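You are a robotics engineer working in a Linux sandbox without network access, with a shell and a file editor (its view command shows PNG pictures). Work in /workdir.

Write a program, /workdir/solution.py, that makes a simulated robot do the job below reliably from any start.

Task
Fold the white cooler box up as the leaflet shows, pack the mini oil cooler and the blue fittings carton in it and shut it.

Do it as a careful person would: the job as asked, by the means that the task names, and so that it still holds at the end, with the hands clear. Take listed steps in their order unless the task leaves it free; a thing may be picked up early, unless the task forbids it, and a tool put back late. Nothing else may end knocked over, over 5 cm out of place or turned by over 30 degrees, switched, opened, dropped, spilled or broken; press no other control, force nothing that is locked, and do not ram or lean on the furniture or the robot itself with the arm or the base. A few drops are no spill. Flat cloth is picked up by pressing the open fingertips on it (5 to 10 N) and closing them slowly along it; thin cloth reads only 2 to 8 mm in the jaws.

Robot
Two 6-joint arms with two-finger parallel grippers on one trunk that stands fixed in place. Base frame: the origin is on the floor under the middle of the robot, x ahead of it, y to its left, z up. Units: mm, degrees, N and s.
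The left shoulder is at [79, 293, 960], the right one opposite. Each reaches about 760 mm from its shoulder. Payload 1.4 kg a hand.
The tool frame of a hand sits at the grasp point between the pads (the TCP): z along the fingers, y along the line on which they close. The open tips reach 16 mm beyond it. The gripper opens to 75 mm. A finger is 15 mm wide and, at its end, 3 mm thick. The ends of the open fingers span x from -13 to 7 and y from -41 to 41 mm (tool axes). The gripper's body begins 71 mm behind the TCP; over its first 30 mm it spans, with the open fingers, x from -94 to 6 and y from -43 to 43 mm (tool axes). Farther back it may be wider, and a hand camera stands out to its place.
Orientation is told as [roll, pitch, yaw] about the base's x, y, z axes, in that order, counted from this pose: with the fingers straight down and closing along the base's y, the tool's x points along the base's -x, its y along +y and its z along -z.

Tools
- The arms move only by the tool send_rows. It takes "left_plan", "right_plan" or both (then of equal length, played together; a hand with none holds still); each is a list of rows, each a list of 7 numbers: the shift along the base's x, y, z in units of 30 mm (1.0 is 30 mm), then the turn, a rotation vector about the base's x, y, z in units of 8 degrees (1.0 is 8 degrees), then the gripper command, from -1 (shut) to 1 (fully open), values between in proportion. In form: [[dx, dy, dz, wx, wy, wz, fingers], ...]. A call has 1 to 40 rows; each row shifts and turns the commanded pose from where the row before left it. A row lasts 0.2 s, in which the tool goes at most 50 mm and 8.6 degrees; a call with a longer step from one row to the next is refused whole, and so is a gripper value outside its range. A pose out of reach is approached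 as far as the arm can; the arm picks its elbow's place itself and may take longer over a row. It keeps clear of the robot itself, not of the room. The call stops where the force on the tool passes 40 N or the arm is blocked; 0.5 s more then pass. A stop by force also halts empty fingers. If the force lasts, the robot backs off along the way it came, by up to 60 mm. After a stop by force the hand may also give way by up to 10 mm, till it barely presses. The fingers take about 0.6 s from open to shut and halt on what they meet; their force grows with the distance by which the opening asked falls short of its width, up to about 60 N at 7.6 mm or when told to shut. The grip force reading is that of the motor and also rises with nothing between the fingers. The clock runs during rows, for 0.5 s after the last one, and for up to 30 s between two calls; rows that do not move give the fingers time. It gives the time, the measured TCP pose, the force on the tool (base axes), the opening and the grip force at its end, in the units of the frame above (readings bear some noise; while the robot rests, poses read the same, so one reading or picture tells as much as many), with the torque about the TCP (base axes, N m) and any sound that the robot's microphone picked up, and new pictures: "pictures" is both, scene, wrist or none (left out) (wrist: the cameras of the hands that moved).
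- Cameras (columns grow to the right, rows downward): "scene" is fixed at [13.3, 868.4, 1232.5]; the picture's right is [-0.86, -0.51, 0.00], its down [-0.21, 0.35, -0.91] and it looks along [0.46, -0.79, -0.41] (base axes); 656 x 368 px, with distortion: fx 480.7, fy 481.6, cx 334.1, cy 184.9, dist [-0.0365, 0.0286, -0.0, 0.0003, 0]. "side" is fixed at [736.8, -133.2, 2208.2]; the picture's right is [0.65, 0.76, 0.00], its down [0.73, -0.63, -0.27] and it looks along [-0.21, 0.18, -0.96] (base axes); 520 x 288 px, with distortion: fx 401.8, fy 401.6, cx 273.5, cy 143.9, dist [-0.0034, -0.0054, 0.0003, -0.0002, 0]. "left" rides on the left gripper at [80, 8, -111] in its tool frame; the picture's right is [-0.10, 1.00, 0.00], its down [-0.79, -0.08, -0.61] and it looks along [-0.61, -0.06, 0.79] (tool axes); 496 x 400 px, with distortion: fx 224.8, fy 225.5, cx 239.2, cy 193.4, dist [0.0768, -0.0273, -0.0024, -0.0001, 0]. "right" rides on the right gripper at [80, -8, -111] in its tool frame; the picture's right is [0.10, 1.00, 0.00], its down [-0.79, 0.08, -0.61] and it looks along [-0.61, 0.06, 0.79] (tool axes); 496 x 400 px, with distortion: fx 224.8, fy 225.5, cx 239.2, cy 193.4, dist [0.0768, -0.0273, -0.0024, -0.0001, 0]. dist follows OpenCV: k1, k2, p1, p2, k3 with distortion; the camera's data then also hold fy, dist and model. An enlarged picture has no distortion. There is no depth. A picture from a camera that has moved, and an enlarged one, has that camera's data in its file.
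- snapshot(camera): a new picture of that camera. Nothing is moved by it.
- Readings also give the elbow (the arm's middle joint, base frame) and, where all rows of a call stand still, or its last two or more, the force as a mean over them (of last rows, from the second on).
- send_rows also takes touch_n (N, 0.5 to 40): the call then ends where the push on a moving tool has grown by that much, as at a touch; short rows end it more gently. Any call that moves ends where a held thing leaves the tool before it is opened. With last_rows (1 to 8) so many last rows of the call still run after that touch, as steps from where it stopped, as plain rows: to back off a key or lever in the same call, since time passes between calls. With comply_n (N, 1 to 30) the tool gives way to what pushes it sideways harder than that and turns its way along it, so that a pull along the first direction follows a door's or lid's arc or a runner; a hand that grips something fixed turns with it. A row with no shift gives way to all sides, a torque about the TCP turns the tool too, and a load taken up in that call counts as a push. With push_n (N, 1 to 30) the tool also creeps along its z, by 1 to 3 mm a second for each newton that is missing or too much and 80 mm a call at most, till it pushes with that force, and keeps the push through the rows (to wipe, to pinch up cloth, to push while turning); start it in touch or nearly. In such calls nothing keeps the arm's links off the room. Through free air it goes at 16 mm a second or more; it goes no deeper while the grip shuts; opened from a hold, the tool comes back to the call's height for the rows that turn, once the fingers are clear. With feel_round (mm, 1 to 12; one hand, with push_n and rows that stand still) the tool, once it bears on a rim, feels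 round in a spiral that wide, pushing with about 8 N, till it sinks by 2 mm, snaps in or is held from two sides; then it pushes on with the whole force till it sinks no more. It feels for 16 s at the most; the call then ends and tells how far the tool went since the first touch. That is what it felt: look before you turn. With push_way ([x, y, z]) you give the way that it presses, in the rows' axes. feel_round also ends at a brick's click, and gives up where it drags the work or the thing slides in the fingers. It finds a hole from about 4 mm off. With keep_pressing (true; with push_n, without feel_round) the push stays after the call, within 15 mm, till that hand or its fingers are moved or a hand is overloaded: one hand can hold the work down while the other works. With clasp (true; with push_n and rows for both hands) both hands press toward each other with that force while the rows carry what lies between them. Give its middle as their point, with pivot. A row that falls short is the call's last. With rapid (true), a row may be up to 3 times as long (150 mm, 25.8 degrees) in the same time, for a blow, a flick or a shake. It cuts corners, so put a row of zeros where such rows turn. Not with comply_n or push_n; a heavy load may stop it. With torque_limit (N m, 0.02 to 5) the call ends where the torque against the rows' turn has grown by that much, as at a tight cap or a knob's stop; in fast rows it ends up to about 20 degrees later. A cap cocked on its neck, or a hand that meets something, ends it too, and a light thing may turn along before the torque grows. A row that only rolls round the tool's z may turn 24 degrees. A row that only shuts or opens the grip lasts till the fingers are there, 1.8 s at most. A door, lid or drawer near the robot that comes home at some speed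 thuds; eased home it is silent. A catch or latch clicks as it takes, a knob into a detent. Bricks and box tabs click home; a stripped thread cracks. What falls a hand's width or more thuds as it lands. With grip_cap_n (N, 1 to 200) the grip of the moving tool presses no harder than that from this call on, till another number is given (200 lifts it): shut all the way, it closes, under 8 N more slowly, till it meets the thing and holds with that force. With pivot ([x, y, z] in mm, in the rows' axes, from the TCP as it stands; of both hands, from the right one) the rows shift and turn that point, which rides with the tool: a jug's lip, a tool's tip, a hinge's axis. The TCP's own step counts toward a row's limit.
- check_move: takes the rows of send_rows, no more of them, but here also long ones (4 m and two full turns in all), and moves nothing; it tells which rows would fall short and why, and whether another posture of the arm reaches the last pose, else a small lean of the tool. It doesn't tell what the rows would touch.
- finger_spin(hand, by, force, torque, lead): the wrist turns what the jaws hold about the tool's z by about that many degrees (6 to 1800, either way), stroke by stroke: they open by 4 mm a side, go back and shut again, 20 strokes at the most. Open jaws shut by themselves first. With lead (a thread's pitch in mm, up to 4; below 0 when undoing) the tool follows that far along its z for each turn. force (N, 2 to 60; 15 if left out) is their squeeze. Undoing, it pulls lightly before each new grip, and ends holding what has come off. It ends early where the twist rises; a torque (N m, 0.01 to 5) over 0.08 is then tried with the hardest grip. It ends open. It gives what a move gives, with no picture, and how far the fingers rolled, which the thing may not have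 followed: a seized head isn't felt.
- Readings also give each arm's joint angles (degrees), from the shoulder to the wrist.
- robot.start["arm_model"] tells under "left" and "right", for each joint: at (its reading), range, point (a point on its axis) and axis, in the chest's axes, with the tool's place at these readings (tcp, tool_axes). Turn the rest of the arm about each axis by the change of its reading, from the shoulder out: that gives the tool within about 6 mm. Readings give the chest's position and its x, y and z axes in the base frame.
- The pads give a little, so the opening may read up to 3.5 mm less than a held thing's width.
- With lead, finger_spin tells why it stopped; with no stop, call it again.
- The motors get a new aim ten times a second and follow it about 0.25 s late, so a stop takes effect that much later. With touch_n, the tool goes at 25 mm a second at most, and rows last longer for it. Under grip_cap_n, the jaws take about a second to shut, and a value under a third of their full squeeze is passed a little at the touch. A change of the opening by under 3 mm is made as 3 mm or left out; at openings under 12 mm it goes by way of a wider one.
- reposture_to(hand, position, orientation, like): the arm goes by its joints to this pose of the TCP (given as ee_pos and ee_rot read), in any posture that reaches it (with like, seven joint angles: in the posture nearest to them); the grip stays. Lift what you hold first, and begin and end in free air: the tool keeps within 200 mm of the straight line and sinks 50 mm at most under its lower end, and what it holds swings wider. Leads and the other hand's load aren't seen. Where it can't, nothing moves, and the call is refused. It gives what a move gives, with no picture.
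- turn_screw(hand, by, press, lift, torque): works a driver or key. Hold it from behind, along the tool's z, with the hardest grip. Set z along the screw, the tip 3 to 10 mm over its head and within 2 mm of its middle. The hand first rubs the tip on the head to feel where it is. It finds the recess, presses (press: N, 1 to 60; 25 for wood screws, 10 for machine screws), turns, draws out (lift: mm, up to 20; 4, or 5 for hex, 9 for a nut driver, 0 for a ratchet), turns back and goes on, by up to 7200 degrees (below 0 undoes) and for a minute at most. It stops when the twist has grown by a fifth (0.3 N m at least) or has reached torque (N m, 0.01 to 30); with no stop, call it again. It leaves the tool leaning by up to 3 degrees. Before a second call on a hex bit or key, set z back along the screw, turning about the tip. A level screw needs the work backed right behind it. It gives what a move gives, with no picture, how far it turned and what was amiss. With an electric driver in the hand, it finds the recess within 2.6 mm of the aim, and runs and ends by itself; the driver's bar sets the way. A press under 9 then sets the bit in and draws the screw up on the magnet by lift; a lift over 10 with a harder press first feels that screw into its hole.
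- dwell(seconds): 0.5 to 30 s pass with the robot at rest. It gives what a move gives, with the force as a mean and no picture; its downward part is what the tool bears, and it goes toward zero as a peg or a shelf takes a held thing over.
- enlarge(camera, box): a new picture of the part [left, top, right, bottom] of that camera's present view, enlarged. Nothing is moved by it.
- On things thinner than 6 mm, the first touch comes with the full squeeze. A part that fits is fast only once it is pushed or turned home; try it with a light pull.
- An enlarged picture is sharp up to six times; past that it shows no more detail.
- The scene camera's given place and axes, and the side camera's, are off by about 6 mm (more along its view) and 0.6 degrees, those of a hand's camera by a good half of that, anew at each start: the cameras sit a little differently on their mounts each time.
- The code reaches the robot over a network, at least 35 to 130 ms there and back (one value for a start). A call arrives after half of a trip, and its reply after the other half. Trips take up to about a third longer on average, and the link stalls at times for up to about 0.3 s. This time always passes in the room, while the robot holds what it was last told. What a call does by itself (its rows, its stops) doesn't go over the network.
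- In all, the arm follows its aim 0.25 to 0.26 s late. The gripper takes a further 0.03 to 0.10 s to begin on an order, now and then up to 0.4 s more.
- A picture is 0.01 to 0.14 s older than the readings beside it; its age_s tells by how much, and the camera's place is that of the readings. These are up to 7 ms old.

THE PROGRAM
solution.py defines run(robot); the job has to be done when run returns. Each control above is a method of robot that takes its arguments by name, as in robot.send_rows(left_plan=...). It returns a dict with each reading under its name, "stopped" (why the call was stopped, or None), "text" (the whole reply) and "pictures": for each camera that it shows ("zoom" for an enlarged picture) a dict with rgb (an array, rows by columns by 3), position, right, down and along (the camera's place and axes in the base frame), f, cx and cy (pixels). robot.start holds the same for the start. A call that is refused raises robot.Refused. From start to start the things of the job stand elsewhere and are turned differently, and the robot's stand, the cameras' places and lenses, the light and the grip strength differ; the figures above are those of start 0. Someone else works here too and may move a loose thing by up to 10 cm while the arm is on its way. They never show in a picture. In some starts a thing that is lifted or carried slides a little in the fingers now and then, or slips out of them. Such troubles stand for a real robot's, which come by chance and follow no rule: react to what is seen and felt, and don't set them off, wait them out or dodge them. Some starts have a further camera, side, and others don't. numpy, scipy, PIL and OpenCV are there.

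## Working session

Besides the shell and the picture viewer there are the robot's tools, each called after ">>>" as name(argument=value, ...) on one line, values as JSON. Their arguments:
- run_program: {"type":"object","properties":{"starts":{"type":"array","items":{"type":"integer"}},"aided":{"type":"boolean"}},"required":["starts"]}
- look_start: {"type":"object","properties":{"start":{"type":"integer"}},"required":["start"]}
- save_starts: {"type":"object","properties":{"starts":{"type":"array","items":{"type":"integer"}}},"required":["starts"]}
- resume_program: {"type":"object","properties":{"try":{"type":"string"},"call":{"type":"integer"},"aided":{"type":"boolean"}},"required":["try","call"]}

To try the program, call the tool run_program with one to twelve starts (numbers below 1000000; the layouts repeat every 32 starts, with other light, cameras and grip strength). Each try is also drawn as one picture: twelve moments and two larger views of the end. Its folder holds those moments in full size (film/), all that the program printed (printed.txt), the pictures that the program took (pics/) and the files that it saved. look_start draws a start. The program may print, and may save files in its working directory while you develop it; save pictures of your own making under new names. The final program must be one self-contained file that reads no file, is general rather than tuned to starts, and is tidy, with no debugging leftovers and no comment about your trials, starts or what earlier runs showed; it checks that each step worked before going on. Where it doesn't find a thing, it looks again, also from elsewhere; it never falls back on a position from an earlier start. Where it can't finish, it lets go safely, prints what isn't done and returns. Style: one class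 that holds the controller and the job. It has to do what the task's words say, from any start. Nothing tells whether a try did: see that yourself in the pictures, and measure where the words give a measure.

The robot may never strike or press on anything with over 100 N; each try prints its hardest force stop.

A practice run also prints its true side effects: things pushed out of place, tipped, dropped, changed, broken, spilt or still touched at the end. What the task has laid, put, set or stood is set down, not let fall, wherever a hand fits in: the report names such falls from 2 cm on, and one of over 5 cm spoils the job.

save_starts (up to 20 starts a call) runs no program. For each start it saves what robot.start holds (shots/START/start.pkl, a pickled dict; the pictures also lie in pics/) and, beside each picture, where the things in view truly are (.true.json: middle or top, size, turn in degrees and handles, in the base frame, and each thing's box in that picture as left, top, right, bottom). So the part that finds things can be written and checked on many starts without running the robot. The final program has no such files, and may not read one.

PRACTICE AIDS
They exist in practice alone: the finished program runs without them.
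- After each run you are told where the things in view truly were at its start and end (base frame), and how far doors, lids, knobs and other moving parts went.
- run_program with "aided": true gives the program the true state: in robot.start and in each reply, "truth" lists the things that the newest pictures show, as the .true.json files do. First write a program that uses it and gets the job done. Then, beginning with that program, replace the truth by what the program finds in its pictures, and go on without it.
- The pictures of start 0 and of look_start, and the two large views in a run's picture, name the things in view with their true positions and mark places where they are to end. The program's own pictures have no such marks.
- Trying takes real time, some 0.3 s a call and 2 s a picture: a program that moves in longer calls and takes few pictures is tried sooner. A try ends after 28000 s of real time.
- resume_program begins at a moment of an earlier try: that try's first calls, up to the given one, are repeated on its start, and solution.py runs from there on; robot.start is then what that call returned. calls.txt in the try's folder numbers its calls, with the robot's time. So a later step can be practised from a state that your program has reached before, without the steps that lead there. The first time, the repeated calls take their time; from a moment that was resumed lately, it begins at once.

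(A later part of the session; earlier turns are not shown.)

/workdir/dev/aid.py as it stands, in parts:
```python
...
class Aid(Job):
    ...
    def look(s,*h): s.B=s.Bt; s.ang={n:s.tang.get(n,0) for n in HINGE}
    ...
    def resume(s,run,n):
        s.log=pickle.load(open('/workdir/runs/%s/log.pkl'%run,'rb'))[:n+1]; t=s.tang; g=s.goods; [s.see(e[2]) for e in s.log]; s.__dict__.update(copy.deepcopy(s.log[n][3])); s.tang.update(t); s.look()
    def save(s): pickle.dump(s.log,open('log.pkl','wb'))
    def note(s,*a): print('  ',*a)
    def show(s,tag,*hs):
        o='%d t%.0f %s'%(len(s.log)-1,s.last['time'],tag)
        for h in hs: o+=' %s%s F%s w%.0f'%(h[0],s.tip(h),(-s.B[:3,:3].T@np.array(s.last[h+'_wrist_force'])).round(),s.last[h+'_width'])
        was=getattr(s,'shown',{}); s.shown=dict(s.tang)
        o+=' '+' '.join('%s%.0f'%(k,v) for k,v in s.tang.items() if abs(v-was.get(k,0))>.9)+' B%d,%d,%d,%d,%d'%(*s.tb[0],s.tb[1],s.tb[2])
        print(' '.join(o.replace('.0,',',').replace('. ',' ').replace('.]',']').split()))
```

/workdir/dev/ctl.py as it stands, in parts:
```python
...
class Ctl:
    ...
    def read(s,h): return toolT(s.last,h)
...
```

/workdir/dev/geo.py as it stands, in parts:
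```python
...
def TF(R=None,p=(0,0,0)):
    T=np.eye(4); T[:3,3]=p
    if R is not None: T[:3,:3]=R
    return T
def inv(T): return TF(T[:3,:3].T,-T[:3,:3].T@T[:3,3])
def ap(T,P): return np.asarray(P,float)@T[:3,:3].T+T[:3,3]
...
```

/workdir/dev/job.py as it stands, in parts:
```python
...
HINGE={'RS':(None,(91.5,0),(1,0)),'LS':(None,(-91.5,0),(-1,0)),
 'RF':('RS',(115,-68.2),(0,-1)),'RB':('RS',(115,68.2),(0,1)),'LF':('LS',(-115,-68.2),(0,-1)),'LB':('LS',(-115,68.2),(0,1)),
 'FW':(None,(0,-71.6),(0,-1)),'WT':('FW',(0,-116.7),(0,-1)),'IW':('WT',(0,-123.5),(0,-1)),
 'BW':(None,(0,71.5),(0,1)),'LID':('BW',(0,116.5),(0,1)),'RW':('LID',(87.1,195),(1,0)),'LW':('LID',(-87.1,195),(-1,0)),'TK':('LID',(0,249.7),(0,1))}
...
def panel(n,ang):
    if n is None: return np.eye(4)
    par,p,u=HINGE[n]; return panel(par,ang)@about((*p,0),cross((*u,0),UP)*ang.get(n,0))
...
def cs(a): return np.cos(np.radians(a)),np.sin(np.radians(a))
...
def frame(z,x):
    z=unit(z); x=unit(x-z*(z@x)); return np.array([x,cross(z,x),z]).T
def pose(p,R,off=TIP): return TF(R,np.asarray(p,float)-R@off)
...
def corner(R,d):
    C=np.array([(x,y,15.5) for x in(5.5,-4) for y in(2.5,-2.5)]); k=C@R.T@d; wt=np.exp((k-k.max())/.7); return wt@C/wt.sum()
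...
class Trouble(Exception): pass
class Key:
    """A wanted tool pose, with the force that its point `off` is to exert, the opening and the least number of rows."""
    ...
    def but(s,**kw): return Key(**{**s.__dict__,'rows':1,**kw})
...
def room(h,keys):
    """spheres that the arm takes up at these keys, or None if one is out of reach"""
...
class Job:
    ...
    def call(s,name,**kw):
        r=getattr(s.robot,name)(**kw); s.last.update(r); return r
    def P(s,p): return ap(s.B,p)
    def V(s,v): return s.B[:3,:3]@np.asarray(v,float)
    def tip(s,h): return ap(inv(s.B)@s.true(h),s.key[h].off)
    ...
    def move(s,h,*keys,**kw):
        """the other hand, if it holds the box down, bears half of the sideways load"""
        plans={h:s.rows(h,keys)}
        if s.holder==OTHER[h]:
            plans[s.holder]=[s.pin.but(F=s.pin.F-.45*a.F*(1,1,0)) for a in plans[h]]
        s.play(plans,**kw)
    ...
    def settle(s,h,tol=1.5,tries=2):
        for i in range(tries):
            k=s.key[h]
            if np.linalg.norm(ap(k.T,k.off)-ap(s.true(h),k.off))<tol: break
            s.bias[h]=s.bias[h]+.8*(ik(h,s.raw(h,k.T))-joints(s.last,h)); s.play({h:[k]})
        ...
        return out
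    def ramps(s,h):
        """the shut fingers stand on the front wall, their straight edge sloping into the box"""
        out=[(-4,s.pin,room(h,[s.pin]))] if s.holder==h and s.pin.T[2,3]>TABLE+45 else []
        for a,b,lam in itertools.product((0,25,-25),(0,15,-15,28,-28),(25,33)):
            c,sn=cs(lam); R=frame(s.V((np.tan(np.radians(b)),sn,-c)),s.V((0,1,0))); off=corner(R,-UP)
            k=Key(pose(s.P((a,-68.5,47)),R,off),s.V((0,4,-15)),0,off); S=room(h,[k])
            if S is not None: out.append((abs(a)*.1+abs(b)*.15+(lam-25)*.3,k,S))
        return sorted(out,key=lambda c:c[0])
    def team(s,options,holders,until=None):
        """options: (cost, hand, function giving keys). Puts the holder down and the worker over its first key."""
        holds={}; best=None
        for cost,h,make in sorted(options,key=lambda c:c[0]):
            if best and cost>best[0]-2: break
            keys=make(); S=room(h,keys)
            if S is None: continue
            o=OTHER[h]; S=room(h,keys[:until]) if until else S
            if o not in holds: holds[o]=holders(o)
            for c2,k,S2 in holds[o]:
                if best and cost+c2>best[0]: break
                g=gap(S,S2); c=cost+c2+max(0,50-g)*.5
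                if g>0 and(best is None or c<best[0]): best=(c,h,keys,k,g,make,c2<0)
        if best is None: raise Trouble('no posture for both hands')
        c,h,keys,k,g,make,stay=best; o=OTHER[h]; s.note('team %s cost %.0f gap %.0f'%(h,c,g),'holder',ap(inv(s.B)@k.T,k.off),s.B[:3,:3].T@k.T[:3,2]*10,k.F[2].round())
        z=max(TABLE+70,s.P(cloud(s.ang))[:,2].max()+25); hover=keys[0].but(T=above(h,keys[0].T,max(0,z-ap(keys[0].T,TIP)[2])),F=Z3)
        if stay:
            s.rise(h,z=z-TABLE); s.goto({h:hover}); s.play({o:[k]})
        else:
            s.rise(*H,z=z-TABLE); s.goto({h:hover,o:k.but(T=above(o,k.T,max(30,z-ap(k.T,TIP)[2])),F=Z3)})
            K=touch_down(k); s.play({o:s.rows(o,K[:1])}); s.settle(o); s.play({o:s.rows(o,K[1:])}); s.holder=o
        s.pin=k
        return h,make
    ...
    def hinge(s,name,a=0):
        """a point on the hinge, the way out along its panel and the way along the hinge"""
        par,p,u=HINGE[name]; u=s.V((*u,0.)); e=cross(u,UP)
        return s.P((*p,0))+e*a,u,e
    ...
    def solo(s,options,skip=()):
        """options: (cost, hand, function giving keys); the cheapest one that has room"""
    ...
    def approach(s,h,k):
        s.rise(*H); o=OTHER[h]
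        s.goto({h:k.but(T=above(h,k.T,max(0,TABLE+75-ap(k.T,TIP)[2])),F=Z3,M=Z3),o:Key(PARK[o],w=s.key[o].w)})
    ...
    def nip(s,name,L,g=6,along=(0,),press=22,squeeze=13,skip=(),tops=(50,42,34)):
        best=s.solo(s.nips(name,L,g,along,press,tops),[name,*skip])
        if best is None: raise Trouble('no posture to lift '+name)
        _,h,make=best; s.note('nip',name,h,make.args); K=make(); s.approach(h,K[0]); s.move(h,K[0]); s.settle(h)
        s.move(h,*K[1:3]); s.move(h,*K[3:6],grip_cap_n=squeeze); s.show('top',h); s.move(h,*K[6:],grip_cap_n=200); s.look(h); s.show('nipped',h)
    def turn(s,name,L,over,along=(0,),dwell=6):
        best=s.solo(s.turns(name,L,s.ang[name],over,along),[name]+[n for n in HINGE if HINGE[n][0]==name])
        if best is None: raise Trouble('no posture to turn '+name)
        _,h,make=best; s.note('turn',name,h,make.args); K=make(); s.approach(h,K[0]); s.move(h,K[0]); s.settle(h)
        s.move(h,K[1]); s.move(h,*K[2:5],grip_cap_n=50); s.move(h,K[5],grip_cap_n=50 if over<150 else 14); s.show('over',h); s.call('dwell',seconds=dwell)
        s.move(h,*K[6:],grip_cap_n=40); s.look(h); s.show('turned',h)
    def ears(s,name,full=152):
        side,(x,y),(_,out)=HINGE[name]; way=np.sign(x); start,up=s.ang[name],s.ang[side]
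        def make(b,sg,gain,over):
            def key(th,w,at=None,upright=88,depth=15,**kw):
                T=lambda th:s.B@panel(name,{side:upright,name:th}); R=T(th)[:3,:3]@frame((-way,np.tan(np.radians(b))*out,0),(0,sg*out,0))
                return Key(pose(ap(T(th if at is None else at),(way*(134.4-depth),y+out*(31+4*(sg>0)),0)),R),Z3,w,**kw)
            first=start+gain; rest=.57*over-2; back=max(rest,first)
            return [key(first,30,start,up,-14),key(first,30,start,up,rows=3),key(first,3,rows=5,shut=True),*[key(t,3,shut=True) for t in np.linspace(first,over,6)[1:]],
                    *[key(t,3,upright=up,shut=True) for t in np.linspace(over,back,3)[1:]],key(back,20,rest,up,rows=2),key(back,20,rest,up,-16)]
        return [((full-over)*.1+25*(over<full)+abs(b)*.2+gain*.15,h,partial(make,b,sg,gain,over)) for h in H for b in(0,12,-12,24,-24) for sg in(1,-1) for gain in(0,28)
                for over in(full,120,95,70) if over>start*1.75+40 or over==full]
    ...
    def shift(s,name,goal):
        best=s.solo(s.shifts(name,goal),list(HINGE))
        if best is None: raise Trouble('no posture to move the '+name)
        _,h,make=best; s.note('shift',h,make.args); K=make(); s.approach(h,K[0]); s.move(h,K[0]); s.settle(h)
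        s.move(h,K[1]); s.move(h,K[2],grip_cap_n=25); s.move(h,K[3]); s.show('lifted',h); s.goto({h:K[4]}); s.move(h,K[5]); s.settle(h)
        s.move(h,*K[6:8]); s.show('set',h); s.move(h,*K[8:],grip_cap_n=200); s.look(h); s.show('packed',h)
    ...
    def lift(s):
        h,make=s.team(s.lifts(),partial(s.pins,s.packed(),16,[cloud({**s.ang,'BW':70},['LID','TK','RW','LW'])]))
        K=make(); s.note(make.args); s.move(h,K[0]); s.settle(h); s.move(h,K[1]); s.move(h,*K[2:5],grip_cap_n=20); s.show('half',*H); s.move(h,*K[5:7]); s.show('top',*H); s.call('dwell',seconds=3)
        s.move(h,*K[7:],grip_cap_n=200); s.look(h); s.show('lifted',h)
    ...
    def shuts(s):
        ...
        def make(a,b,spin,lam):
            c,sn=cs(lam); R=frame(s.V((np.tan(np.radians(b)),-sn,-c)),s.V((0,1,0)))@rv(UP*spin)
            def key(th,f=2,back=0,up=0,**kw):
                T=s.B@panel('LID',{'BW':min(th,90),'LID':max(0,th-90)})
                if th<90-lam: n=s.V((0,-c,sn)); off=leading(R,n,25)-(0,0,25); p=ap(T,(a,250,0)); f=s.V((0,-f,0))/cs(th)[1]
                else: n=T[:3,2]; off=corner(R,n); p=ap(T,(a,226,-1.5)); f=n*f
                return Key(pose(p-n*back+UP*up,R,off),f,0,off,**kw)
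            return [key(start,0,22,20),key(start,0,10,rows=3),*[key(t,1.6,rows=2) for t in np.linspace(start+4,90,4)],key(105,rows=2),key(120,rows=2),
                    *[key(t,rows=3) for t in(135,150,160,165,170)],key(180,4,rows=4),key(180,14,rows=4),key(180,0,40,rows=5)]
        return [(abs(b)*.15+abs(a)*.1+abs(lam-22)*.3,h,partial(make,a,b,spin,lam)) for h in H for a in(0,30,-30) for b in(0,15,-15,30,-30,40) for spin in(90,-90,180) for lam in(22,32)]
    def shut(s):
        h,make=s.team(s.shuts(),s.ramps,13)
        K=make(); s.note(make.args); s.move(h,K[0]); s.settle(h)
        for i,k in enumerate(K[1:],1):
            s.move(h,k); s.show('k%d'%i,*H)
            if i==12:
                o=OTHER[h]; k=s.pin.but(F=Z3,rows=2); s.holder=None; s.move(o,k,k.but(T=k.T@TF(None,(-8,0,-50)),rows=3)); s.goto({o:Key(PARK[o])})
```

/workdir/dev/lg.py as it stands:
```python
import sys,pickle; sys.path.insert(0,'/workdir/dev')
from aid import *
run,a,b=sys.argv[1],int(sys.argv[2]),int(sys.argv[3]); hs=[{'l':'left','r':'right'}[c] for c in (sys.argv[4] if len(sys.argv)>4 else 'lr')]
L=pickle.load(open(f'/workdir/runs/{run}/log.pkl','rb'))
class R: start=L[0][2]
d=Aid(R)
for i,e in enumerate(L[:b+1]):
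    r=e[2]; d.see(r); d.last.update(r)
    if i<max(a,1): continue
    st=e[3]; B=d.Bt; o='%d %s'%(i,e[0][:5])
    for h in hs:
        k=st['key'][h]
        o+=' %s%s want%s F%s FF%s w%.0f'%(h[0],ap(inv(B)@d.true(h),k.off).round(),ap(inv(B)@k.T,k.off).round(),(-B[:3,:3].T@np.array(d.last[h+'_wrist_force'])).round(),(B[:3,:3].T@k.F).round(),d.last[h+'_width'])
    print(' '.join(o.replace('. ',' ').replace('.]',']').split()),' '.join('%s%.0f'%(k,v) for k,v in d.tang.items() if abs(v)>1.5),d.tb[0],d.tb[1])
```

>>> resume_program(try="056_start10", call=240, aided=true)

```text
start 10: the program ran to its end; ended at 555 s after 41 calls; force stops 0; side effects: parcel lid is still touched; picture: runs/059_start10/film.png
truly, at the start (base frame, mm): white cooler box middle [433.0, -16.0, 741.0], turned -72.0 degrees; mini oil cooler middle [583.0, -263.0, 753.0], turned 40.0 degrees; white cooler box inside top [435.0, -15.0, 743.0], turned -72.0 degrees; blue fittings carton middle [413.0, -254.0, 753.0], turned 122.0 degrees; folded blue t-shirt middle [482.0, 516.0, 769.0], turned -89.0 degrees; folded blue t-shirt middle [490.0, 507.0, 749.0], turned -91.0 degrees; white cooler box right front ear middle [377.0, -154.0, 741.0], turned to -0.0 degrees (shut 90.0, open 0.0); white cooler box inner wall middle [295.0, -61.0, 741.0], turned to 0.0 degrees (shut 90.0, open 0.0); white cooler box wall top middle [319.0, -53.0, 741.0], turned to -0.0 degrees (shut 90.0, open 0.0); white cooler box right side middle [469.0, -124.0, 741.0], turned to 0.0 degrees (shut 90.0, open 0.0); white cooler box front wall middle [344.0, -45.0, 741.0], turned to -0.0 degrees (shut 90.0, open 0.0); white cooler box left side middle [397.0, 93.0, 741.0], turned to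 0.0 degrees (shut 90.0, open 0.0); white cooler box left back ear middle [486.0, 122.0, 741.0], turned to 0.0 degrees (shut 90.0, open 0.0); white cooler box left front ear middle [306.0, 62.0, 741.0], turned to -0.0 degrees (shut 90.0, open 0.0); white cooler box right back ear middle [558.0, -94.0, 741.0], turned to 0.0 degrees (shut 90.0, open 0.0); white cooler box left lid wing middle [577.0, 142.0, 741.0], turned to 0.0 degrees (shut 90.0, open 0.0)
truly, at the end (base frame, mm): white cooler box middle [407.0, 1.0, 741.0], turned 6.0 degrees; mini oil cooler middle [404.0, 25.0, 756.0], turned 6.0 degrees; white cooler box inside top [407.0, 3.0, 743.0], turned 6.0 degrees; blue fittings carton middle [385.0, -29.0, 756.0], turned -174.0 degrees; white cooler box lid flap middle [414.0, -65.0, 826.0], turned to 42.5 degrees (shut 90.0, open 0.0); white cooler box lid middle [406.0, 13.0, 810.0], turned to 73.3 degrees (shut 90.0, open 0.0); white cooler box wall top middle [414.0, -67.0, 787.0], turned to 79.1 degrees (shut 90.0, open 0.0); white cooler box right lid wing middle [494.0, 14.0, 795.0], turned to 87.6 degrees (shut 90.0, open 0.0); white cooler box inner wall middle [413.0, -63.0, 766.0], turned to 99.8 degrees (shut 90.0, open 0.0); white cooler box front wall middle [414.0, -70.0, 764.0], turned to 89.5 degrees (shut 90.0, open 0.0); white cooler box right side middle [498.0, 11.0, 764.0], turned to 89.8 degrees (shut 90.0, open 0.0); white cooler box left lid wing middle [322.0, -4.0, 795.0], turned to 96.1 degrees (shut 90.0, open 0.0); white cooler box right back ear middle [466.0, 76.0, 764.0], turned to 89.3 degrees (shut 90.0, open 0.0); white cooler box back wall middle [400.0, 74.0, 764.0], turned to 86.2 degrees (shut 90.0, open 0.0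); white cooler box left side middle [316.0, -8.0, 764.0], turned to 90.3 degrees (shut 90.0, open 0.0); white cooler box left back ear middle [334.0, 63.0, 764.0], turned to 89.3 degrees (shut 90.0, open 0.0)
truly, parts that move: white cooler box right front ear turns from 90 (shut) to 0 (open) degrees: -0 at the start, -0 to -0 on the way, -0 at the end; white cooler box inner wall turns from 90 (shut) to 0 (open) degrees: 0 at the start, 0 to 99.8 on the way, 99.8 at the end; white cooler box wall top turns from 90 (shut) to 0 (open) degrees: -0 at the start, -0 to 79.1 on the way, 79.1 at the end; white cooler box right side turns from 90 (shut) to 0 (open) degrees: 0 at the start, 0 to 89.8 on the way, 89.8 at the end; white cooler box front wall turns from 90 (shut) to 0 (open) degrees: -0 at the start, -0 to 90.6 on the way, 89.5 at the end; white cooler box left side turns from 90 (shut) to 0 (open) degrees: 0 at the start, 0 to 90.4 on the way, 90.3 at the end; white cooler box left back ear turns from 90 (shut) to 0 (open) degrees: 0 at the start, 0 to 89.3 on the way, 89.3 at the end; white cooler box left front ear turns from 90 (shut) to 0 (open) degrees: -0 at the start, -0 to 90.1 on the way, 89.6 at the end
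   team left cost 20 gap 27 holder [-0.1 23.4 27.5] [ 2.8  6.4 -7.2] -16.0
   ('LW', 0, 0, 1, 0.15)
251 t508 half l[-82 164.7 85.2] F[ 1 -1 5] w3 r[-3 20.9 23.7] F[ 2 -1 -14] w0 LS90 RS90 LF90 RF90 LB87 RB87 FW90 WT79 IW100 LW96 BW34 LID-3 TK93 RW86 B405,1,741,7,0
252 t509 top l[-81.1 106.5 120 ] F[ 3 -5 6] w3 r[-3.1 22.6 23.8] F[ -1 0 -14] w0 LB88 RB88 BW65 LID-5 B406,1,742,6,0
254 t515 lifted l[-82.5 148.5 114 ] F[ 1 -2 1] w22 BW26 LID-1 B406,1,741,6,0
   team left cost 12 gap 47 holder [-25.  -68.5  47. ] [ 0.   5.4 -8.4] -15.0
   (30, 0, -90, 32)
264 t530 k1 l[ 28.5 243.7 71.7] F[-0 0 -0] w0 r[-28.1 -69.7 45.6] F[ 1 1 -14] w0 B406,1,741,6,0
265 t532 k2 l[ 27.1 223.8 88.4] F[ 0 -1 0] w0 r[-28.4 -68.4 45.7] F[ 1 4 -13] w0 FW91 BW30 LID-0 B406,1,741,6,0
266 t533 k3 l[ 25.3 185.8 137.9] F[ 0 -1 1] w0 r[-28.7 -68.5 45.3] F[ 1 5 -14] w0 BW47 LID4 B406,2,741,6,0
267 t534 k4 l[ 26.1 125.6 147.3] F[ 1 -1 1] w0 r[-28.4 -68.4 45.9] F[ 1 3 -14] w0 BW64 LID7 B406,2,741,6,0
268 t535 k5 l[ 27.6 72.1 159.4] F[ 2 -1 -0] w0 r[-28.4 -68.4 45.9] F[ -1 4 -13] w0 LB89 BW84 LID9 B406,2,741,6,0
269 t536 k6 l[ 27.3 44.6 155 ] F[ 3 -3 0] w0 r[-28.7 -68.5 45.3] F[ 1 3 -14] w0 RB90 BW91 LID13 B406,2,741,6,0
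270 t537 k7 l[ 27.6 21.7 142.2] F[ 1 -2 -1] w0 r[-28.7 -68.5 45.3] F[ 0 2 -13] w0 LID26 B406,2,741,6,0
271 t538 k8 l[ 27.8 -1.9 126 ] F[ 4 -2 -0] w0 r[-28.7 -68.5 45.3] F[ 1 3 -14] w0 LID42 B406,2,741,6,0
272 t539 k9 l[ 27.7 -17.4 105.3] F[ 1 -1 -2] w0 r[-28.7 -68.5 45.3] F[ 1 2 -14] w0 LID56 RW87 B406,2,741,6,0
273 t540 k10 l[ 27.8 -25.9 87.1] F[ 2 -3 -1] w0 r[-28.7 -68.5 45.3] F[ 1 4 -13] w0 LID67 B406,2,741,6,0
274 t542 k11 l[ 27.7 -26.5 86.5] F[ 1 -4 -7] w0 r[-28.1 -68.4 45.7] F[ 1 3 -13] w0 B406,2,741,6,0
275 t543 k12 l[ 26.8 -26.3 85.5] F[ 0 -6 -10] w0 r[-28 -68.6 45.4] F[ 1 4 -13] w0 B406,2,741,6,0
278 t549 k13 l[ 28.5 -32.5 53.2] F[ 2 -2 -6] w0 r[ -71.1 -317.5 158 ] F[-0 0 0] w0 FW90 LID85 TK39 B407,1,741,6,0
279 t550 k14 l[ 29.6 -30.8 48.2] F[ 1 -0 -15] w0 r[ -71.1 -317.5 158 ] F[-0 -0 0] w0 LID88 TK13 B407,1,741,6,0
280 t552 k15 l[ 27.2 -32.2 86.9] F[ 1 -1 0] w0 r[ -71.1 -317.5 158 ] F[-1 -1 1] w0 BW86 LID73 TK42 B407,1,741,6,0
281 t555 end B407,1,741,6,0
```

```bash
cd /workdir
python3 - <<'EOF'
p='/workdir/dev/job.py'; t=open(p).read()
t=t.replace("    def ears(s,name,full=152):",'''    def flattens(s,name,along,g=45):
        """one finger holds the lid down, the other lays a standing flap flat on it"""
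        start=s.ang[name]
        def make(a,b,sg):
            p,u,e=s.hinge(name,a)
            def key(tip,press=0,outer=0,up=0,**kw):
                w=np.hypot(tip[0]+g,tip[1]); c,sn=(tip[0]+g)/w,tip[1]/w; R=frame(u*sn-UP*c+e*np.tan(np.radians(b)),sg*e)
                off=np.array([corner(R,-UP)[0],-np.sign(R[:,1]@u)*(w/2+1.5),16])
                return Key(pose(p-u*g+UP*(up+1.5),R,off),-press*UP,w,off,M=-e*outer*w/1000,**kw)
            wide=(36*cs(start)[0]+13,19); clear=(6,19)
            return [key(wide,up=38),key(wide,up=10,rows=2),key(wide,1.5,rows=3),key(wide,14,rows=3),key((-10,20),16,3,rows=4),key((-19,12),18,7,rows=3),key((-21,0),22,16,rows=4),
                    key((-19,12),16,4,rows=3),key((-10,20),12,rows=2),key(clear,10,rows=3),key(clear,rows=2),key(clear,up=40,rows=2)]
        return [(abs(a)*.05+abs(b)*.3,h,partial(make,a,b,sg)) for h in H for a in along for b in(0,8,-8,16,-16) for sg in(1,-1)]
    def flatten(s,name,along=(0,20,-20)):
        best=s.solo(s.flattens(name,along),[name])
        if best is None: raise Trouble('no posture to press '+name)
        _,h,make=best; s.note('flatten',name,h,make.args); K=make(); s.approach(h,K[0]); s.move(h,K[0]); s.settle(h)
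        s.move(h,*K[1:5]); s.show('a',h); s.move(h,K[5]); s.show('b',h); s.move(h,K[6]); s.show('flat',h); s.call('dwell',seconds=3); s.move(h,*K[7:]); s.look(h); s.show('flattened',h)
    def ears(s,name,full=152):''')
t=t.replace("""R=frame(s.V((np.tan(np.radians(b)),sn,-c)),s.V((0,1,0))); off=corner(R,-UP)
            k=Key(pose(s.P((a,-68.5,47))""","""R=frame(s.V((np.tan(np.radians(b)),sn,-c)),s.V((0,1,0))); off=corner(R,-UP)
            k=Key(pose(s.P((a,-68.5,47))""")
t=t.replace("s.team(s.shuts(),s.ramps,13)","s.team(s.shuts(),s.ramps,10)").replace("if i==12:","if i==9:")
t=t.replace("key(180,0,40,rows=5)]","key(180,0,40,rows=8),key(130,0,30,rows=8)]")
open(p,'w').write(t)
EOF
cat > solution.py <<'EOF'
import sys; sys.path.insert(0,'/workdir/dev')
from aid import *
def run(robot):
    s=Aid(robot); s.resume('056_start10',240)
    try:
        s.flatten('TK'); s.lift(); s.shut(); s.call('dwell',seconds=3); s.show('end')
    except Trouble as e: print('TROUBLE',e)
    finally: s.save()
EOF
ANG="dict(BW=0)" python3 dev/dry.py 10 056_start10 240
```

```text
   flatten TK left (0, 0, -1)
   team left cost 20 gap 27 holder [-0.1 23.4 27.5] [ 2.8  6.4 -7.2] -16.0
   ('LW', 0, 0, 1, 0.15)
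TROUBLE no posture for both hands
dry ok 18 calls, sim 33 s, cpu 5 s/workdir/dev/job.py:430: RuntimeWarning: invalid value encountered in divide
  if th<90-lam: n=s.V((0,-c,sn)); off=leading(R,n,25)-(0,0,25); p=ap(T,(a,250,0)); f=s.V((0,-f,0))/cs(th)[1]
```

>>> resume_program(try="056_start10", call=240, aided=true)

```text
start 10: the program ran to its end; ended at 575 s after 50 calls; force stops 0; side effects: parcel lid is still touched; picture: runs/060_start10/film.png
truly, at the start (base frame, mm): white cooler box middle [433.0, -16.0, 741.0], turned -72.0 degrees; mini oil cooler middle [583.0, -263.0, 753.0], turned 40.0 degrees; white cooler box inside top [435.0, -15.0, 743.0], turned -72.0 degrees; blue fittings carton middle [413.0, -254.0, 753.0], turned 122.0 degrees; folded blue t-shirt middle [482.0, 516.0, 769.0], turned -89.0 degrees; folded blue t-shirt middle [490.0, 507.0, 749.0], turned -91.0 degrees; white cooler box right front ear middle [377.0, -154.0, 741.0], turned to -0.0 degrees (shut 90.0, open 0.0); white cooler box inner wall middle [295.0, -61.0, 741.0], turned to 0.0 degrees (shut 90.0, open 0.0); white cooler box wall top middle [319.0, -53.0, 741.0], turned to -0.0 degrees (shut 90.0, open 0.0); white cooler box right side middle [469.0, -124.0, 741.0], turned to 0.0 degrees (shut 90.0, open 0.0); white cooler box front wall middle [344.0, -45.0, 741.0], turned to -0.0 degrees (shut 90.0, open 0.0); white cooler box left side middle [397.0, 93.0, 741.0], turned to 0.0 degrees (shut 90.0, open 0.0); white cooler box left back ear middle [486.0, 122.0, 741.0], turned to 0.0 degrees (shut 90.0, open 0.0); white cooler box left front ear middle [306.0, 62.0, 741.0], turned to -0.0 degrees (shut 90.0, open 0.0); white cooler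 box right back ear middle [558.0, -94.0, 741.0], turned to 0.0 degrees (shut 90.0, open 0.0); white cooler box left lid wing middle [577.0, 142.0, 741.0], turned to 0.0 degrees (shut 90.0, open 0.0)
truly, at the end (base frame, mm): white cooler box middle [405.0, 2.0, 741.0], turned 7.0 degrees; mini oil cooler middle [403.0, 26.0, 756.0], turned 7.0 degrees; white cooler box inside top [405.0, 3.0, 743.0], turned 7.0 degrees; blue fittings carton middle [384.0, -30.0, 756.0], turned -173.0 degrees; white cooler box lid flap middle [405.0, 8.0, 881.0], turned to 101.5 degrees (shut 90.0, open 0.0); white cooler box lid middle [399.0, 56.0, 838.0], turned to 59.4 degrees (shut 90.0, open 0.0); white cooler box left lid wing middle [316.0, 31.0, 831.0], turned to 95.9 degrees (shut 90.0, open 0.0); white cooler box right lid wing middle [488.0, 51.0, 831.0], turned to 87.7 degrees (shut 90.0, open 0.0); white cooler box back wall middle [396.0, 83.0, 762.0], turned to 63.7 degrees (shut 90.0, open 0.0); white cooler box wall top middle [414.0, -66.0, 787.0], turned to 79.1 degrees (shut 90.0, open 0.0); white cooler box left back ear middle [332.0, 62.0, 764.0], turned to 88.0 degrees (shut 90.0, open 0.0); white cooler box right back ear middle [463.0, 78.0, 764.0], turned to 87.7 degrees (shut 90.0, open 0.0); white cooler box left side middle [315.0, -9.0, 764.0], turned to 90.3 degrees (shut 90.0, open 0.0); white cooler box inner wall middle [413.0, -63.0, 766.0], turned to 99.8 degrees (shut 90.0, open 0.0); white cooler box right side middle [496.0, 13.0, 764.0], turned to 89.8 degrees (shut 90.0, open 0.0); white cooler box front wall middle [414.0, -70.0, 764.0], turned to 89.5 degrees (shut 90.0, open 0.0)
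truly, parts that move: white cooler box right front ear turns from 90 (shut) to 0 (open) degrees: -0 at the start, -0 to -0 on the way, -0 at the end; white cooler box inner wall turns from 90 (shut) to 0 (open) degrees: 0 at the start, 0 to 99.8 on the way, 99.8 at the end; white cooler box wall top turns from 90 (shut) to 0 (open) degrees: -0 at the start, -0 to 79.1 on the way, 79.1 at the end; white cooler box right side turns from 90 (shut) to 0 (open) degrees: 0 at the start, 0 to 89.8 on the way, 89.8 at the end; white cooler box front wall turns from 90 (shut) to 0 (open) degrees: -0 at the start, -0 to 90.5 on the way, 89.5 at the end; white cooler box left side turns from 90 (shut) to 0 (open) degrees: 0 at the start, 0 to 90.4 on the way, 90.3 at the end; white cooler box left back ear turns from 90 (shut) to 0 (open) degrees: 0 at the start, 0 to 89.3 on the way, 88 at the end; white cooler box left front ear turns from 90 (shut) to 0 (open) degrees: -0 at the start, -0 to 90 on the way, 89.6 at the end
7 RB87 FW90 WT79 IW100 LW96 TK118 RW86 B405,0,741,7,0
247 t501 b l[ 7.1 202.7 -0 ] F[ -1 1 -16] w28 TK145 B405,0,741,7,0
248 t502 flat l[ 6.4 205.4 1.9] F[ 0 1 -22] w25 TK172 B405,0,741,7,0
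250 t509 flattened l[ 4.3 206.5 48.5] F[-1 0 0] w55 TK102 B405,0,741,7,0
   team left cost 20 gap 26 holder [-1.  24.  27.5] [ 2.8  6.4 -7.2] -16.0
   ('LW', 0, 0, 1, 0.15)
261 t527 half l[-84.2 163 82.8] F[ 2 -2 4] w3 r[-5 20.9 23.8] F[ 0 -0 -14] w0 BW33 LID-2 B405,1,741,7,0
262 t528 top l[-85.3 104.2 117.1] F[ 3 -5 6] w3 r[-5.2 21.7 24 ] F[ 1 0 -13] w0 LB88 RB88 LW95 BW65 LID-4 B405,1,741,7,0
264 t534 lifted l[-82.1 143.8 112.4] F[ 1 -1 1] w22 LW96 BW26 LID3 B405,1,741,7,0
   team left cost 9 gap 47 holder [ -0.  -68.5  47. ] [ 2.6  5.3 -8.1] -15.0
   (0, -15, -90, 22)
272 t547 k1 l[ 0 237.6 81.9] F[ 0 0 -1] w0 r[ -5.4 -70.3 44.2] F[ -0 2 -12] w0 B405,1,741,7,0
273 t548 k2 l[ -1.7 221.8 97 ] F[ 3 -3 0] w0 r[ -5.7 -69.6 44.2] F[ 1 4 -13] w0 BW29 LID4 B405,1,741,7,0
274 t549 k3 l[ -0.7 179.6 139.2] F[1 0 0] w0 r[ -6 -69.7 43.5] F[ 1 3 -14] w0 BW46 LID8 B405,1,741,7,0
275 t551 k4 l[ -4.5 121.2 146.3] F[ 4 -3 1] w0 r[ -5.1 -69.5 44.6] F[ 1 3 -13] w0 BW63 LID12 B405,1,741,7,0
276 t552 k5 l[ -1.9 71.6 154.7] F[ 3 -2 -1] w0 r[ -5.4 -69.6 43.9] F[ 1 3 -13] w0 RB89 BW81 B406,1,741,7,0
277 t552 k6 l[ 1.1 40.6 151.1] F[ 3 -3 -0] w0 r[ -5.1 -69.5 44.6] F[ 1 3 -13] w0 RB90 BW91 LID16 B406,1,741,7,0
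278 t554 k7 l[ 1.8 14.7 140 ] F[ 1 -4 -0] w0 r[ -5.4 -69.6 43.9] F[ 2 4 -14] w0 LID30 B406,1,741,7,0
279 t555 k8 l[ 3.5 -8.5 122.1] F[ 3 -5 -0] w0 r[ -5.4 -69.6 43.9] F[ 1 4 -12] w0 LID46 B406,1,741,7,0
280 t556 k9 l[ 2.8 -24.1 99.8] F[ 2 -3 -1] w0 r[ -5 -69.5 44.1] F[ -0 5 -13] w0 LID61 RW88 B406,1,741,7,0
283 t562 k10 l[ 2.1 -31.4 82.6] F[ 3 -2 -1] w0 r[ -71.1 -314.7 158.6] F[ 1 1 -0] w0 FW90 LID71 B406,1,741,7,0
284 t563 k11 l[ 2.2 -33 73.2] F[ 0 -1 -1] w0 r[ -70.5 -314.8 158.9] F[-0 -0 0] w0 LID76 B406,1,741,7,0
285 t564 k12 l[ 2 -35.2 62.5] F[ 3 -3 -1] w0 r[ -70.6 -314.8 158.4] F[ 1 -0 0] w0 LID82 B406,1,741,7,0
286 t565 k13 l[ 0.9 -34.9 41.7] F[ 1 -2 -4] w0 r[ -70.6 -314.8 158.4] F[-0 -1 -0] w0 LID93 TK103 B405,2,741,7,0
287 t567 k14 l[ 1.8 -33.1 39.7] F[ 1 0 -12] w0 r[ -70.6 -314.8 158.4] F[ 2 -1 1] w0 B405,1,741,7,0
288 t569 k15 l[ -0.7 -36 81.7] F[-0 -1 0] w0 r[ -70.6 -314.8 158.4] F[ 1 -0 -0] w0 LB89 BW86 LID78 TK102 B405,2,741,7,0
289 t571 k16 l[ -0.3 27.3 145.3] F[-2 1 1] w0 r[ -70.6 -314.8 158.4] F[ 0 -1 0] w0 LB88 RB88 BW64 LID59 B405,2,741,7,0
290 t575 end B405,2,741,7,0
```

```bash
cd /workdir
python3 - <<'EOF'
p='/workdir/dev/job.py'; t=open(p).read()
a=t.index("    def ramps(s,h):"); b=t.index("    def team(")
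t=t[:a]+'''    def slant(s,lam,b,spin):
        """tool axes with the fingers leaning by lam towards the back of the box and by b along it, closing across the box"""
        c,sn=cs(lam); return frame(s.V((np.tan(np.radians(b)),sn,-c)),s.V((spin,0,0)))
    def ramps(s,h):
        """the shut fingers stand on the front wall"""
        out=[]
        for a,b,lam,spin in itertools.product((0,25,-25),(0,15,-15,28,-28),(40,30),(1,-1)):
            R=s.slant(lam,b,spin); off=corner(R,-UP); k=Key(pose(s.P((a,-68.5,47)),R,off),s.V((0,4,-15)),0,off); S=room(h,[k])
            if S is not None: out.append((abs(a)*.1+abs(b)*.15+(40-lam)*.3,k,S))
        return sorted(out,key=lambda c:c[0])
'''+t[b:]
a=t.index("    def shut(s):")
t=t[:a]+'''    def tucks(s):
        """a fingertip on the tuck flap bends it and draws it down behind the front wall"""
        rest=s.ang['TK']; r=23
        def make(a,b,lam,spin):
            R=s.slant(lam,b,spin)
            def key(th,flap,back=0,wall=87,**kw):
                T=s.B@panel('TK',{'BW':wall,'LID':th-wall,'TK':flap}); n=T[:3,2]; off=corner(R,n); c,sn=cs(flap)
                N=190*np.clip((flap-rest)/(98-rest),0,1)/r; F=n*N+T[:3,1]*((280-N*r-N*133*c)/133/sn)
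                return Key(pose(ap(T,(a,249.7+r,-1.5-back)),R,off),F*(back==0),0,off,**kw)
            return [key(150,rest,25,90),key(150,rest,8,90),key(152,rest+8,0,89,rows=4),key(152,80,rows=3),key(154,96,rows=3),key(159,104,rows=3),key(164,105,rows=3),key(171,101,rows=4)]
        return [(abs(a)*.1+abs(b)*.15+abs(lam-42)*.3,h,partial(make,a,b,lam,spin)) for h in H for a in(0,20,-20) for b in(0,15,-15,28,-28) for lam in(42,33) for spin in(1,-1)]
    def stops(s):
        """the shut fingers stand on the table behind the back wall"""
        def make(a,b,spin):
            R=s.slant(-13,b,spin); off=corner(R,-UP); key=lambda y,z,f=0,**kw:Key(pose(s.P((a,y,z)),R,off),-f*UP,0,off,**kw)
            return [key(92,80),key(88,5,rows=2),key(76,3,rows=3),key(76,-1.5,2,rows=2),key(76,-1.5,18,rows=3)]
        return [(abs(a)*.1+abs(b)*.15,h,partial(make,a,b,spin)) for h in H for a in(0,20,-20) for b in(0,15,-15,28,-28) for spin in(1,-1)]
    def shut(s):
        h,make=s.team(s.shuts(),s.ramps,10); o=OTHER[h]
        K=make(); s.note(make.args); s.move(h,K[0]); s.settle(h); s.move(h,*K[1:10]); s.show('pushed',*H)
        make=s.solo([c for c in s.tucks() if c[1]==o],list(HINGE))[2]; G=make(); s.note(make.args)
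        make=s.solo([c for c in s.stops() if c[1]==h],list(HINGE))[2]; S=make(); s.note(make.args)
        k=s.pin.but(F=Z3,rows=2); s.holder=None; s.move(o,k,k.but(T=k.T@TF(None,(0,0,-75)),rows=3),G[0]); s.move(o,G[1]); s.settle(o); s.show('near',*H)
        s.move(o,G[2]); s.show('touch',*H)
        k=K[9].but(F=Z3,rows=4); s.move(h,k.but(T=TF(None,UP*25)@k.T),S[0].but(T=TF(None,UP*40)@S[0].T),*S[:2]); s.settle(h); s.show('left',*H); s.move(h,*S[2:]); s.show('stop',*H)
        for i,k in enumerate(G[3:],3):
            s.move(o,k)
            if i in(4,5): s.settle(o,2,2)
            s.show('g%d %s'%(i,ap(inv(s.B)@k.T,k.off)[1:].round()),o)
        s.move(o,G[-1].but(F=s.V((0,2,-2)),rows=3)); s.move(h,S[2].but(T=S[3].T,rows=3),S[1],S[0].but(T=TF(None,UP*25)@S[0].T),K[9].but(F=Z3),K[12].but(rows=4)); s.show('on',*H)
        k=G[-1].but(F=Z3,rows=2); s.move(o,k,k.but(T=k.T@TF(None,(0,0,-60)),rows=3)); s.show('off',*H)
        for i,k in enumerate(K[13:],13): s.move(h,k); s.show('k%d'%i,h); i==14 and s.call('dwell',seconds=8)
'''
t=t.replace("key(180,0,40,rows=8),key(130,0,30,rows=8)]","key(180,0,40,rows=8)]")
open(p,'w').write(t)
EOF
cat > solution.py <<'EOF'
import sys; sys.path.insert(0,'/workdir/dev')
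from aid import *
def run(robot):
    s=Aid(robot); s.resume('055_start10',198)
    try:
        s.nip('TK',36.3,along=(30,0)); s.turn('TK',36.3,98,(0,30,-30),1)
        s.shift('mini oil cooler',s.B@TF(None,(0,24,1.5))); s.shift('blue fittings carton',s.B@TF(None,(-25,-31,1.5)))
        s.lift(); s.shut(); s.call('dwell',seconds=3); s.show('end')
    except Trouble as e: print('TROUBLE',e)
    finally: s.save()
EOF
cp solution.py /tmp/sol.py; cat > solution.py <<'EOF'
import sys; sys.path.insert(0,'/workdir/dev')
from aid import *
def run(robot):
    s=Aid(robot); s.resume('060_start10',264); s.shut()
EOF
ANG="dict(TK=52)" python3 dev/dry.py 10 060_start10 264; cp /tmp/sol.py solution.py
```

```text
   team left cost 2 gap 46 holder [  0.  -68.5  47. ] [ 0.   6.4 -7.7] -15.0
   (0, 0, -90, 22)
   (0, 0, 42, -1)
   (0, 0, -1)
dry ok 23 calls, sim 50 s, cpu 1 s
```

>>> resume_program(try="055_start10", call=198, aided=true)

```text
start 10: the program ran to its end; ended at 571 s after 94 calls; force stops 0; side effects: parcel lid is still touched; picture: runs/061_start10/film.png
truly, at the start (base frame, mm): white cooler box middle [433.0, -16.0, 741.0], turned -72.0 degrees; mini oil cooler middle [583.0, -263.0, 753.0], turned 40.0 degrees; white cooler box inside top [435.0, -15.0, 743.0], turned -72.0 degrees; blue fittings carton middle [413.0, -254.0, 753.0], turned 122.0 degrees; folded blue t-shirt middle [482.0, 516.0, 769.0], turned -89.0 degrees; folded blue t-shirt middle [490.0, 507.0, 749.0], turned -91.0 degrees; white cooler box right front ear middle [377.0, -154.0, 741.0], turned to -0.0 degrees (shut 90.0, open 0.0); white cooler box inner wall middle [295.0, -61.0, 741.0], turned to 0.0 degrees (shut 90.0, open 0.0); white cooler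 box wall top middle [319.0, -53.0, 741.0], turned to -0.0 degrees (shut 90.0, open 0.0); white cooler box right side middle [469.0, -124.0, 741.0], turned to 0.0 degrees (shut 90.0, open 0.0); white cooler box front wall middle [344.0, -45.0, 741.0], turned to -0.0 degrees (shut 90.0, open 0.0); white cooler box left side middle [397.0, 93.0, 741.0], turned to 0.0 degrees (shut 90.0, open 0.0); white cooler box left back ear middle [486.0, 122.0, 741.0], turned to 0.0 degrees (shut 90.0, open 0.0); white cooler box left front ear middle [306.0, 62.0, 741.0], turned to -0.0 degrees (shut 90.0, open 0.0); white cooler box right back ear middle [558.0, -94.0, 741.0], turned to 0.0 degrees (shut 90.0, open 0.0); white cooler box left lid wing middle [577.0, 142.0, 741.0], turned to 0.0 degrees (shut 90.0, open 0.0)
truly, at the end (base frame, mm): white cooler box middle [412.0, -22.0, 741.0], turned 6.0 degrees; mini oil cooler middle [407.0, 3.0, 756.0], turned 6.0 degrees; white cooler box inside top [411.0, -21.0, 743.0], turned 6.0 degrees; blue fittings carton middle [390.0, -56.0, 756.0], turned -173.0 degrees; white cooler box lid middle [410.0, -7.0, 814.0], turned to 71.7 degrees (shut 90.0, open 0.0); white cooler box lid flap middle [419.0, -85.0, 839.0], turned to 29.8 degrees (shut 90.0, open 0.0); white cooler box wall top middle [419.0, -90.0, 787.0], turned to 79.2 degrees (shut 90.0, open 0.0); white cooler box front wall middle [420.0, -94.0, 764.0], turned to 89.5 degrees (shut 90.0, open 0.0); white cooler box inner wall middle [419.0, -87.0, 766.0], turned to 99.8 degrees (shut 90.0, open 0.0); white cooler box right lid wing middle [498.0, -7.0, 799.0], turned to 87.6 degrees (shut 90.0, open 0.0); white cooler box left lid wing middle [326.0, -26.0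, 799.0], turned to 96.0 degrees (shut 90.0, open 0.0); white cooler box back wall middle [403.0, 51.0, 764.0], turned to 84.2 degrees (shut 90.0, open 0.0); white cooler box right side middle [503.0, -12.0, 764.0], turned to 89.8 degrees (shut 90.0, open 0.0); white cooler box left side middle [321.0, -33.0, 764.0], turned to 90.3 degrees (shut 90.0, open 0.0); white cooler box right back ear middle [470.0, 53.0, 764.0], turned to 89.2 degrees (shut 90.0, open 0.0); white cooler box left back ear middle [338.0, 38.0, 764.0], turned to 89.2 degrees (shut 90.0, open 0.0)
truly, parts that move: white cooler box right front ear turns from 90 (shut) to 0 (open) degrees: -0 at the start, -0 to -0 on the way, -0 at the end; white cooler box inner wall turns from 90 (shut) to 0 (open) degrees: 0 at the start, 0 to 99.9 on the way, 99.8 at the end; white cooler box wall top turns from 90 (shut) to 0 (open) degrees: -0 at the start, -0 to 79.2 on the way, 79.2 at the end; white cooler box right side turns from 90 (shut) to 0 (open) degrees: 0 at the start, 0 to 89.9 on the way, 89.8 at the end; white cooler box front wall turns from 90 (shut) to 0 (open) degrees: -0 at the start, -0 to 90.6 on the way, 89.5 at the end; white cooler box left side turns from 90 (shut) to 0 (open) degrees: 0 at the start, 0 to 90.5 on the way, 90.3 at the end; white cooler box left back ear turns from 90 (shut) to 0 (open) degrees: 0 at the start, 0 to 90.1 on the way, 89.2 at the end; white cooler box left front ear turns from 90 (shut) to 0 (open) degrees: -0 at the start, -0 to -0 on the way, -0 at the end
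 242.7 22.2] F[-0 -2 -5] w2 TK96 B409,0,742,8,0
215 t448 turned l[ -0.6 277.8 37.9] F[-0 0 1] w20 TK52 B408,1,741,8,0
   shift right (24, -1, 0)
223 t459 lifted r[ 136 -283.7 79.3] F[0 0 3] w48 B408,1,741,8,0
228 t465 set r[ 1.8 24 14.4] F[-0 0 -6] w48 B408,1,741,8,0
229 t467 packed r[ 5.3 26.1 67.4] F[-1 -1 0] w55 B408,1,741,8,0
   shift right (0, 1, 180)
237 t478 lifted r[ -32.3 -252.4 81.5] F[-2 -1 2] w34 B408,1,741,8,0
242 t485 set r[-24.3 -30.2 9.3] F[-1 -0 -1] w34 B408,1,741,8,0
243 t487 packed r[-22.8 -29.4 63 ] F[-2 -0 -0] w41 B408,1,741,8,0
   team left cost 6 gap 50 holder [-25.6 -30.7  27.5] [ 2.9  1.8 -9.4] -16.0
   ('TK', -35, 0, -1, 0.72)
254 t503 half l[-35 218.8 124.5] F[ 1 -1 1] w3 r[-32.4 -34.1 26.3] F[ 1 0 -14] w0 BW27 LID12 TK37 B408,1,741,8,0
255 t504 top l[-35.8 127.9 187.3] F[-0 -3 -1] w3 r[-32 -33.9 26.3] F[ 1 0 -13] w0 LB88 RB88 BW61 TK29 B408,1,741,8,0
257 t511 lifted l[-34.1 225.5 149.7] F[0 1 2] w22 BW27 LID0 TK46 B408,1,741,8,0
   team left cost 2 gap 46 holder [  0.  -68.5  47. ] [-0.   6.4 -7.7] -15.0
   (0, 0, -90, 22)
267 t527 pushed l[ -1.2 -25.9 101.6] F[ 3 -4 -1] w0 r[ -1.9 -68 44.2] F[ 1 4 -14] w0 LB90 RB90 FW91 BW91 LID60 TK52 B408,1,741,8,0
   (0, 0, 42, -1)
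   (0, 0, -1)
271 t531 near l[ -1.2 -26 101.6] F[ 1 -2 0] w0 r[ -1.9 -67.7 111.3] F[ 0 -1 -0] w0 FW90 B408,1,741,8,0
272 t532 touch l[ -1 -25.8 101.5] F[ 1 -1 0] w0 r[ -1.5 -67.9 96.1] F[ 1 -1 -2] w0 LID62 TK57 B408,1,741,8,0
275 t536 left l[-2.2 87.6 2 ] F[-1 1 0] w0 r[ -1.5 -67.9 96.1] F[ 0 1 -2] w0 B408,1,741,8,0
276 t539 stop l[ 2.6 77.8 -2.3] F[ -0 -1 -16] w0 r[ -1.5 -68.1 95.9] F[ 0 1 -1] w0 B408,1,741,8,0
277 t540 g3 [-59 90] r[ -1.8 -59.3 87.9] F[-0 3 -3] w0 LID64 TK82 B408,2,741,8,0
280 t543 g4 [-55 82] r[ -1.8 -54.1 79.8] F[ 1 -0 0] w0 LB88 RB88 BW72 LID37 TK53 B409,-13,741,7,0
282 t544 g5 [-55 70] r[ -0.5 -54.1 69.9] F[ 2 -0 -0] w0 B409,-13,741,7,0
283 t546 g6 [-56 59] r[ 0.2 -53 61 ] F[1 1 0] w0 B409,-13,741,7,0
284 t547 g7 [-58 43] r[ -0.9 -54 48.4] F[-2 -0 1] w0 B409,-13,741,7,0
286 t552 on l[ 0.6 -21.3 84.3] F[ 2 -8 -10] w0 r[ 3.4 -72.7 42.6] F[ 0 2 -2] w0 BW84 LID70 TK32 B410,-17,741,7,0
287 t554 off l[ 2.3 -34.3 75.7] F[ 0 -2 -2] w0 r[ 1.8 -118.6 88.9] F[ 0 -1 1] w0 BW90 TK41 B412,-23,741,6,0
288 t555 k13 l[ 1.2 -34.3 52 ] F[ 0 -2 -6] w0 LID85 TK36 B412,-22,741,6,0
289 t557 k14 l[ 0.8 -33.4 47.9] F[ 2 -1 -13] w0 LID87 TK19 B412,-22,741,6,0
291 t568 k15 l[ 0.1 -34.1 85.8] F[ 2 -1 0] w0 BW84 LID72 TK30 B412,-22,741,6,0
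292 t571 end B412,-22,741,6,0
```

```bash
cd /workdir; python3 dev/lg.py 061_start10 276 280 r | sed 's/LS90.*IW100//'; python3 - <<'EOF'
import sys,pickle; sys.path.insert(0,'/workdir/dev')
from aid import *
L=pickle.load(open('/workdir/runs/061_start10/log.pkl','rb'))
for i in (272,276,277,278,279,280):
    a=L[i][3]['tang']; print(i,{k:a[k] for k in('BW','LID','TK')},'root',ap(panel('TK',a),(0,249.7,-1.5))[1:],'tip',ap(panel('TK',a),(0,286,-1.5))[1:])
EOF
```

```text
276 send_ r[ -2 -68 96] want[ -0 -67 99] F[ 0 1 -1] FF[-0 -1 -2] w0  LW96 BW90 LID62 TK58 RW88 [408.0, 1.0, 741.0] 8.0
277 send_ r[ -2 -60 88] want[ -0 -59 90] F[-0 3 -3] FF[ 0 4 -4] w0  LW96 BW90 LID64 TK82 RW88 [408.0, 2.0, 741.0] 8.0
278 send_ r[ -4 -25 80] want[ 2 -41 82] F[-0 0 -0] FF[-0 7 -4] w0  LW96 BW72 LID37 TK53 RW88 [409.0, -13.0, 741.0] 7.0
279 send_ r[ 1 -33 80] want[ 2 -41 82] F[ 2 0 -1] FF[-0 7 -4] w0  LW96 BW72 LID37 TK53 RW88 [409.0, -13.0, 741.0] 7.0
280 send_ r[ -0 -40 80] want[ 2 -41 82] F[ 1 -0 0] FF[-0 7 -4] w0  LW96 BW72 LID37 TK53 RW88 [409.0, -13.0, 741.0] 7.0
272 {'BW': 90.5, 'LID': 61.6, 'TK': 57.4} root [-47.3 108.6] tip [-78.9  90.8]
276 {'BW': 90.5, 'LID': 61.7, 'TK': 57.6} root [-47.5 108.4] tip [-79.   90.4]
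277 {'BW': 89.9, 'LID': 63.7, 'TK': 81.6} root [-49.  105.1] tip [-69.7  75.3]
278 {'BW': 71.7, 'LID': 36.6, 'TK': 53.1} root [ 44.3 170.6] tip [  9.9 182.2]
279 {'BW': 71.7, 'LID': 36.6, 'TK': 53.1} root [ 44.3 170.6] tip [  9.9 182.2]
280 {'BW': 71.7, 'LID': 36.6, 'TK': 53.1} root [ 44.3 170.6] tip [  9.9 182.2]
```

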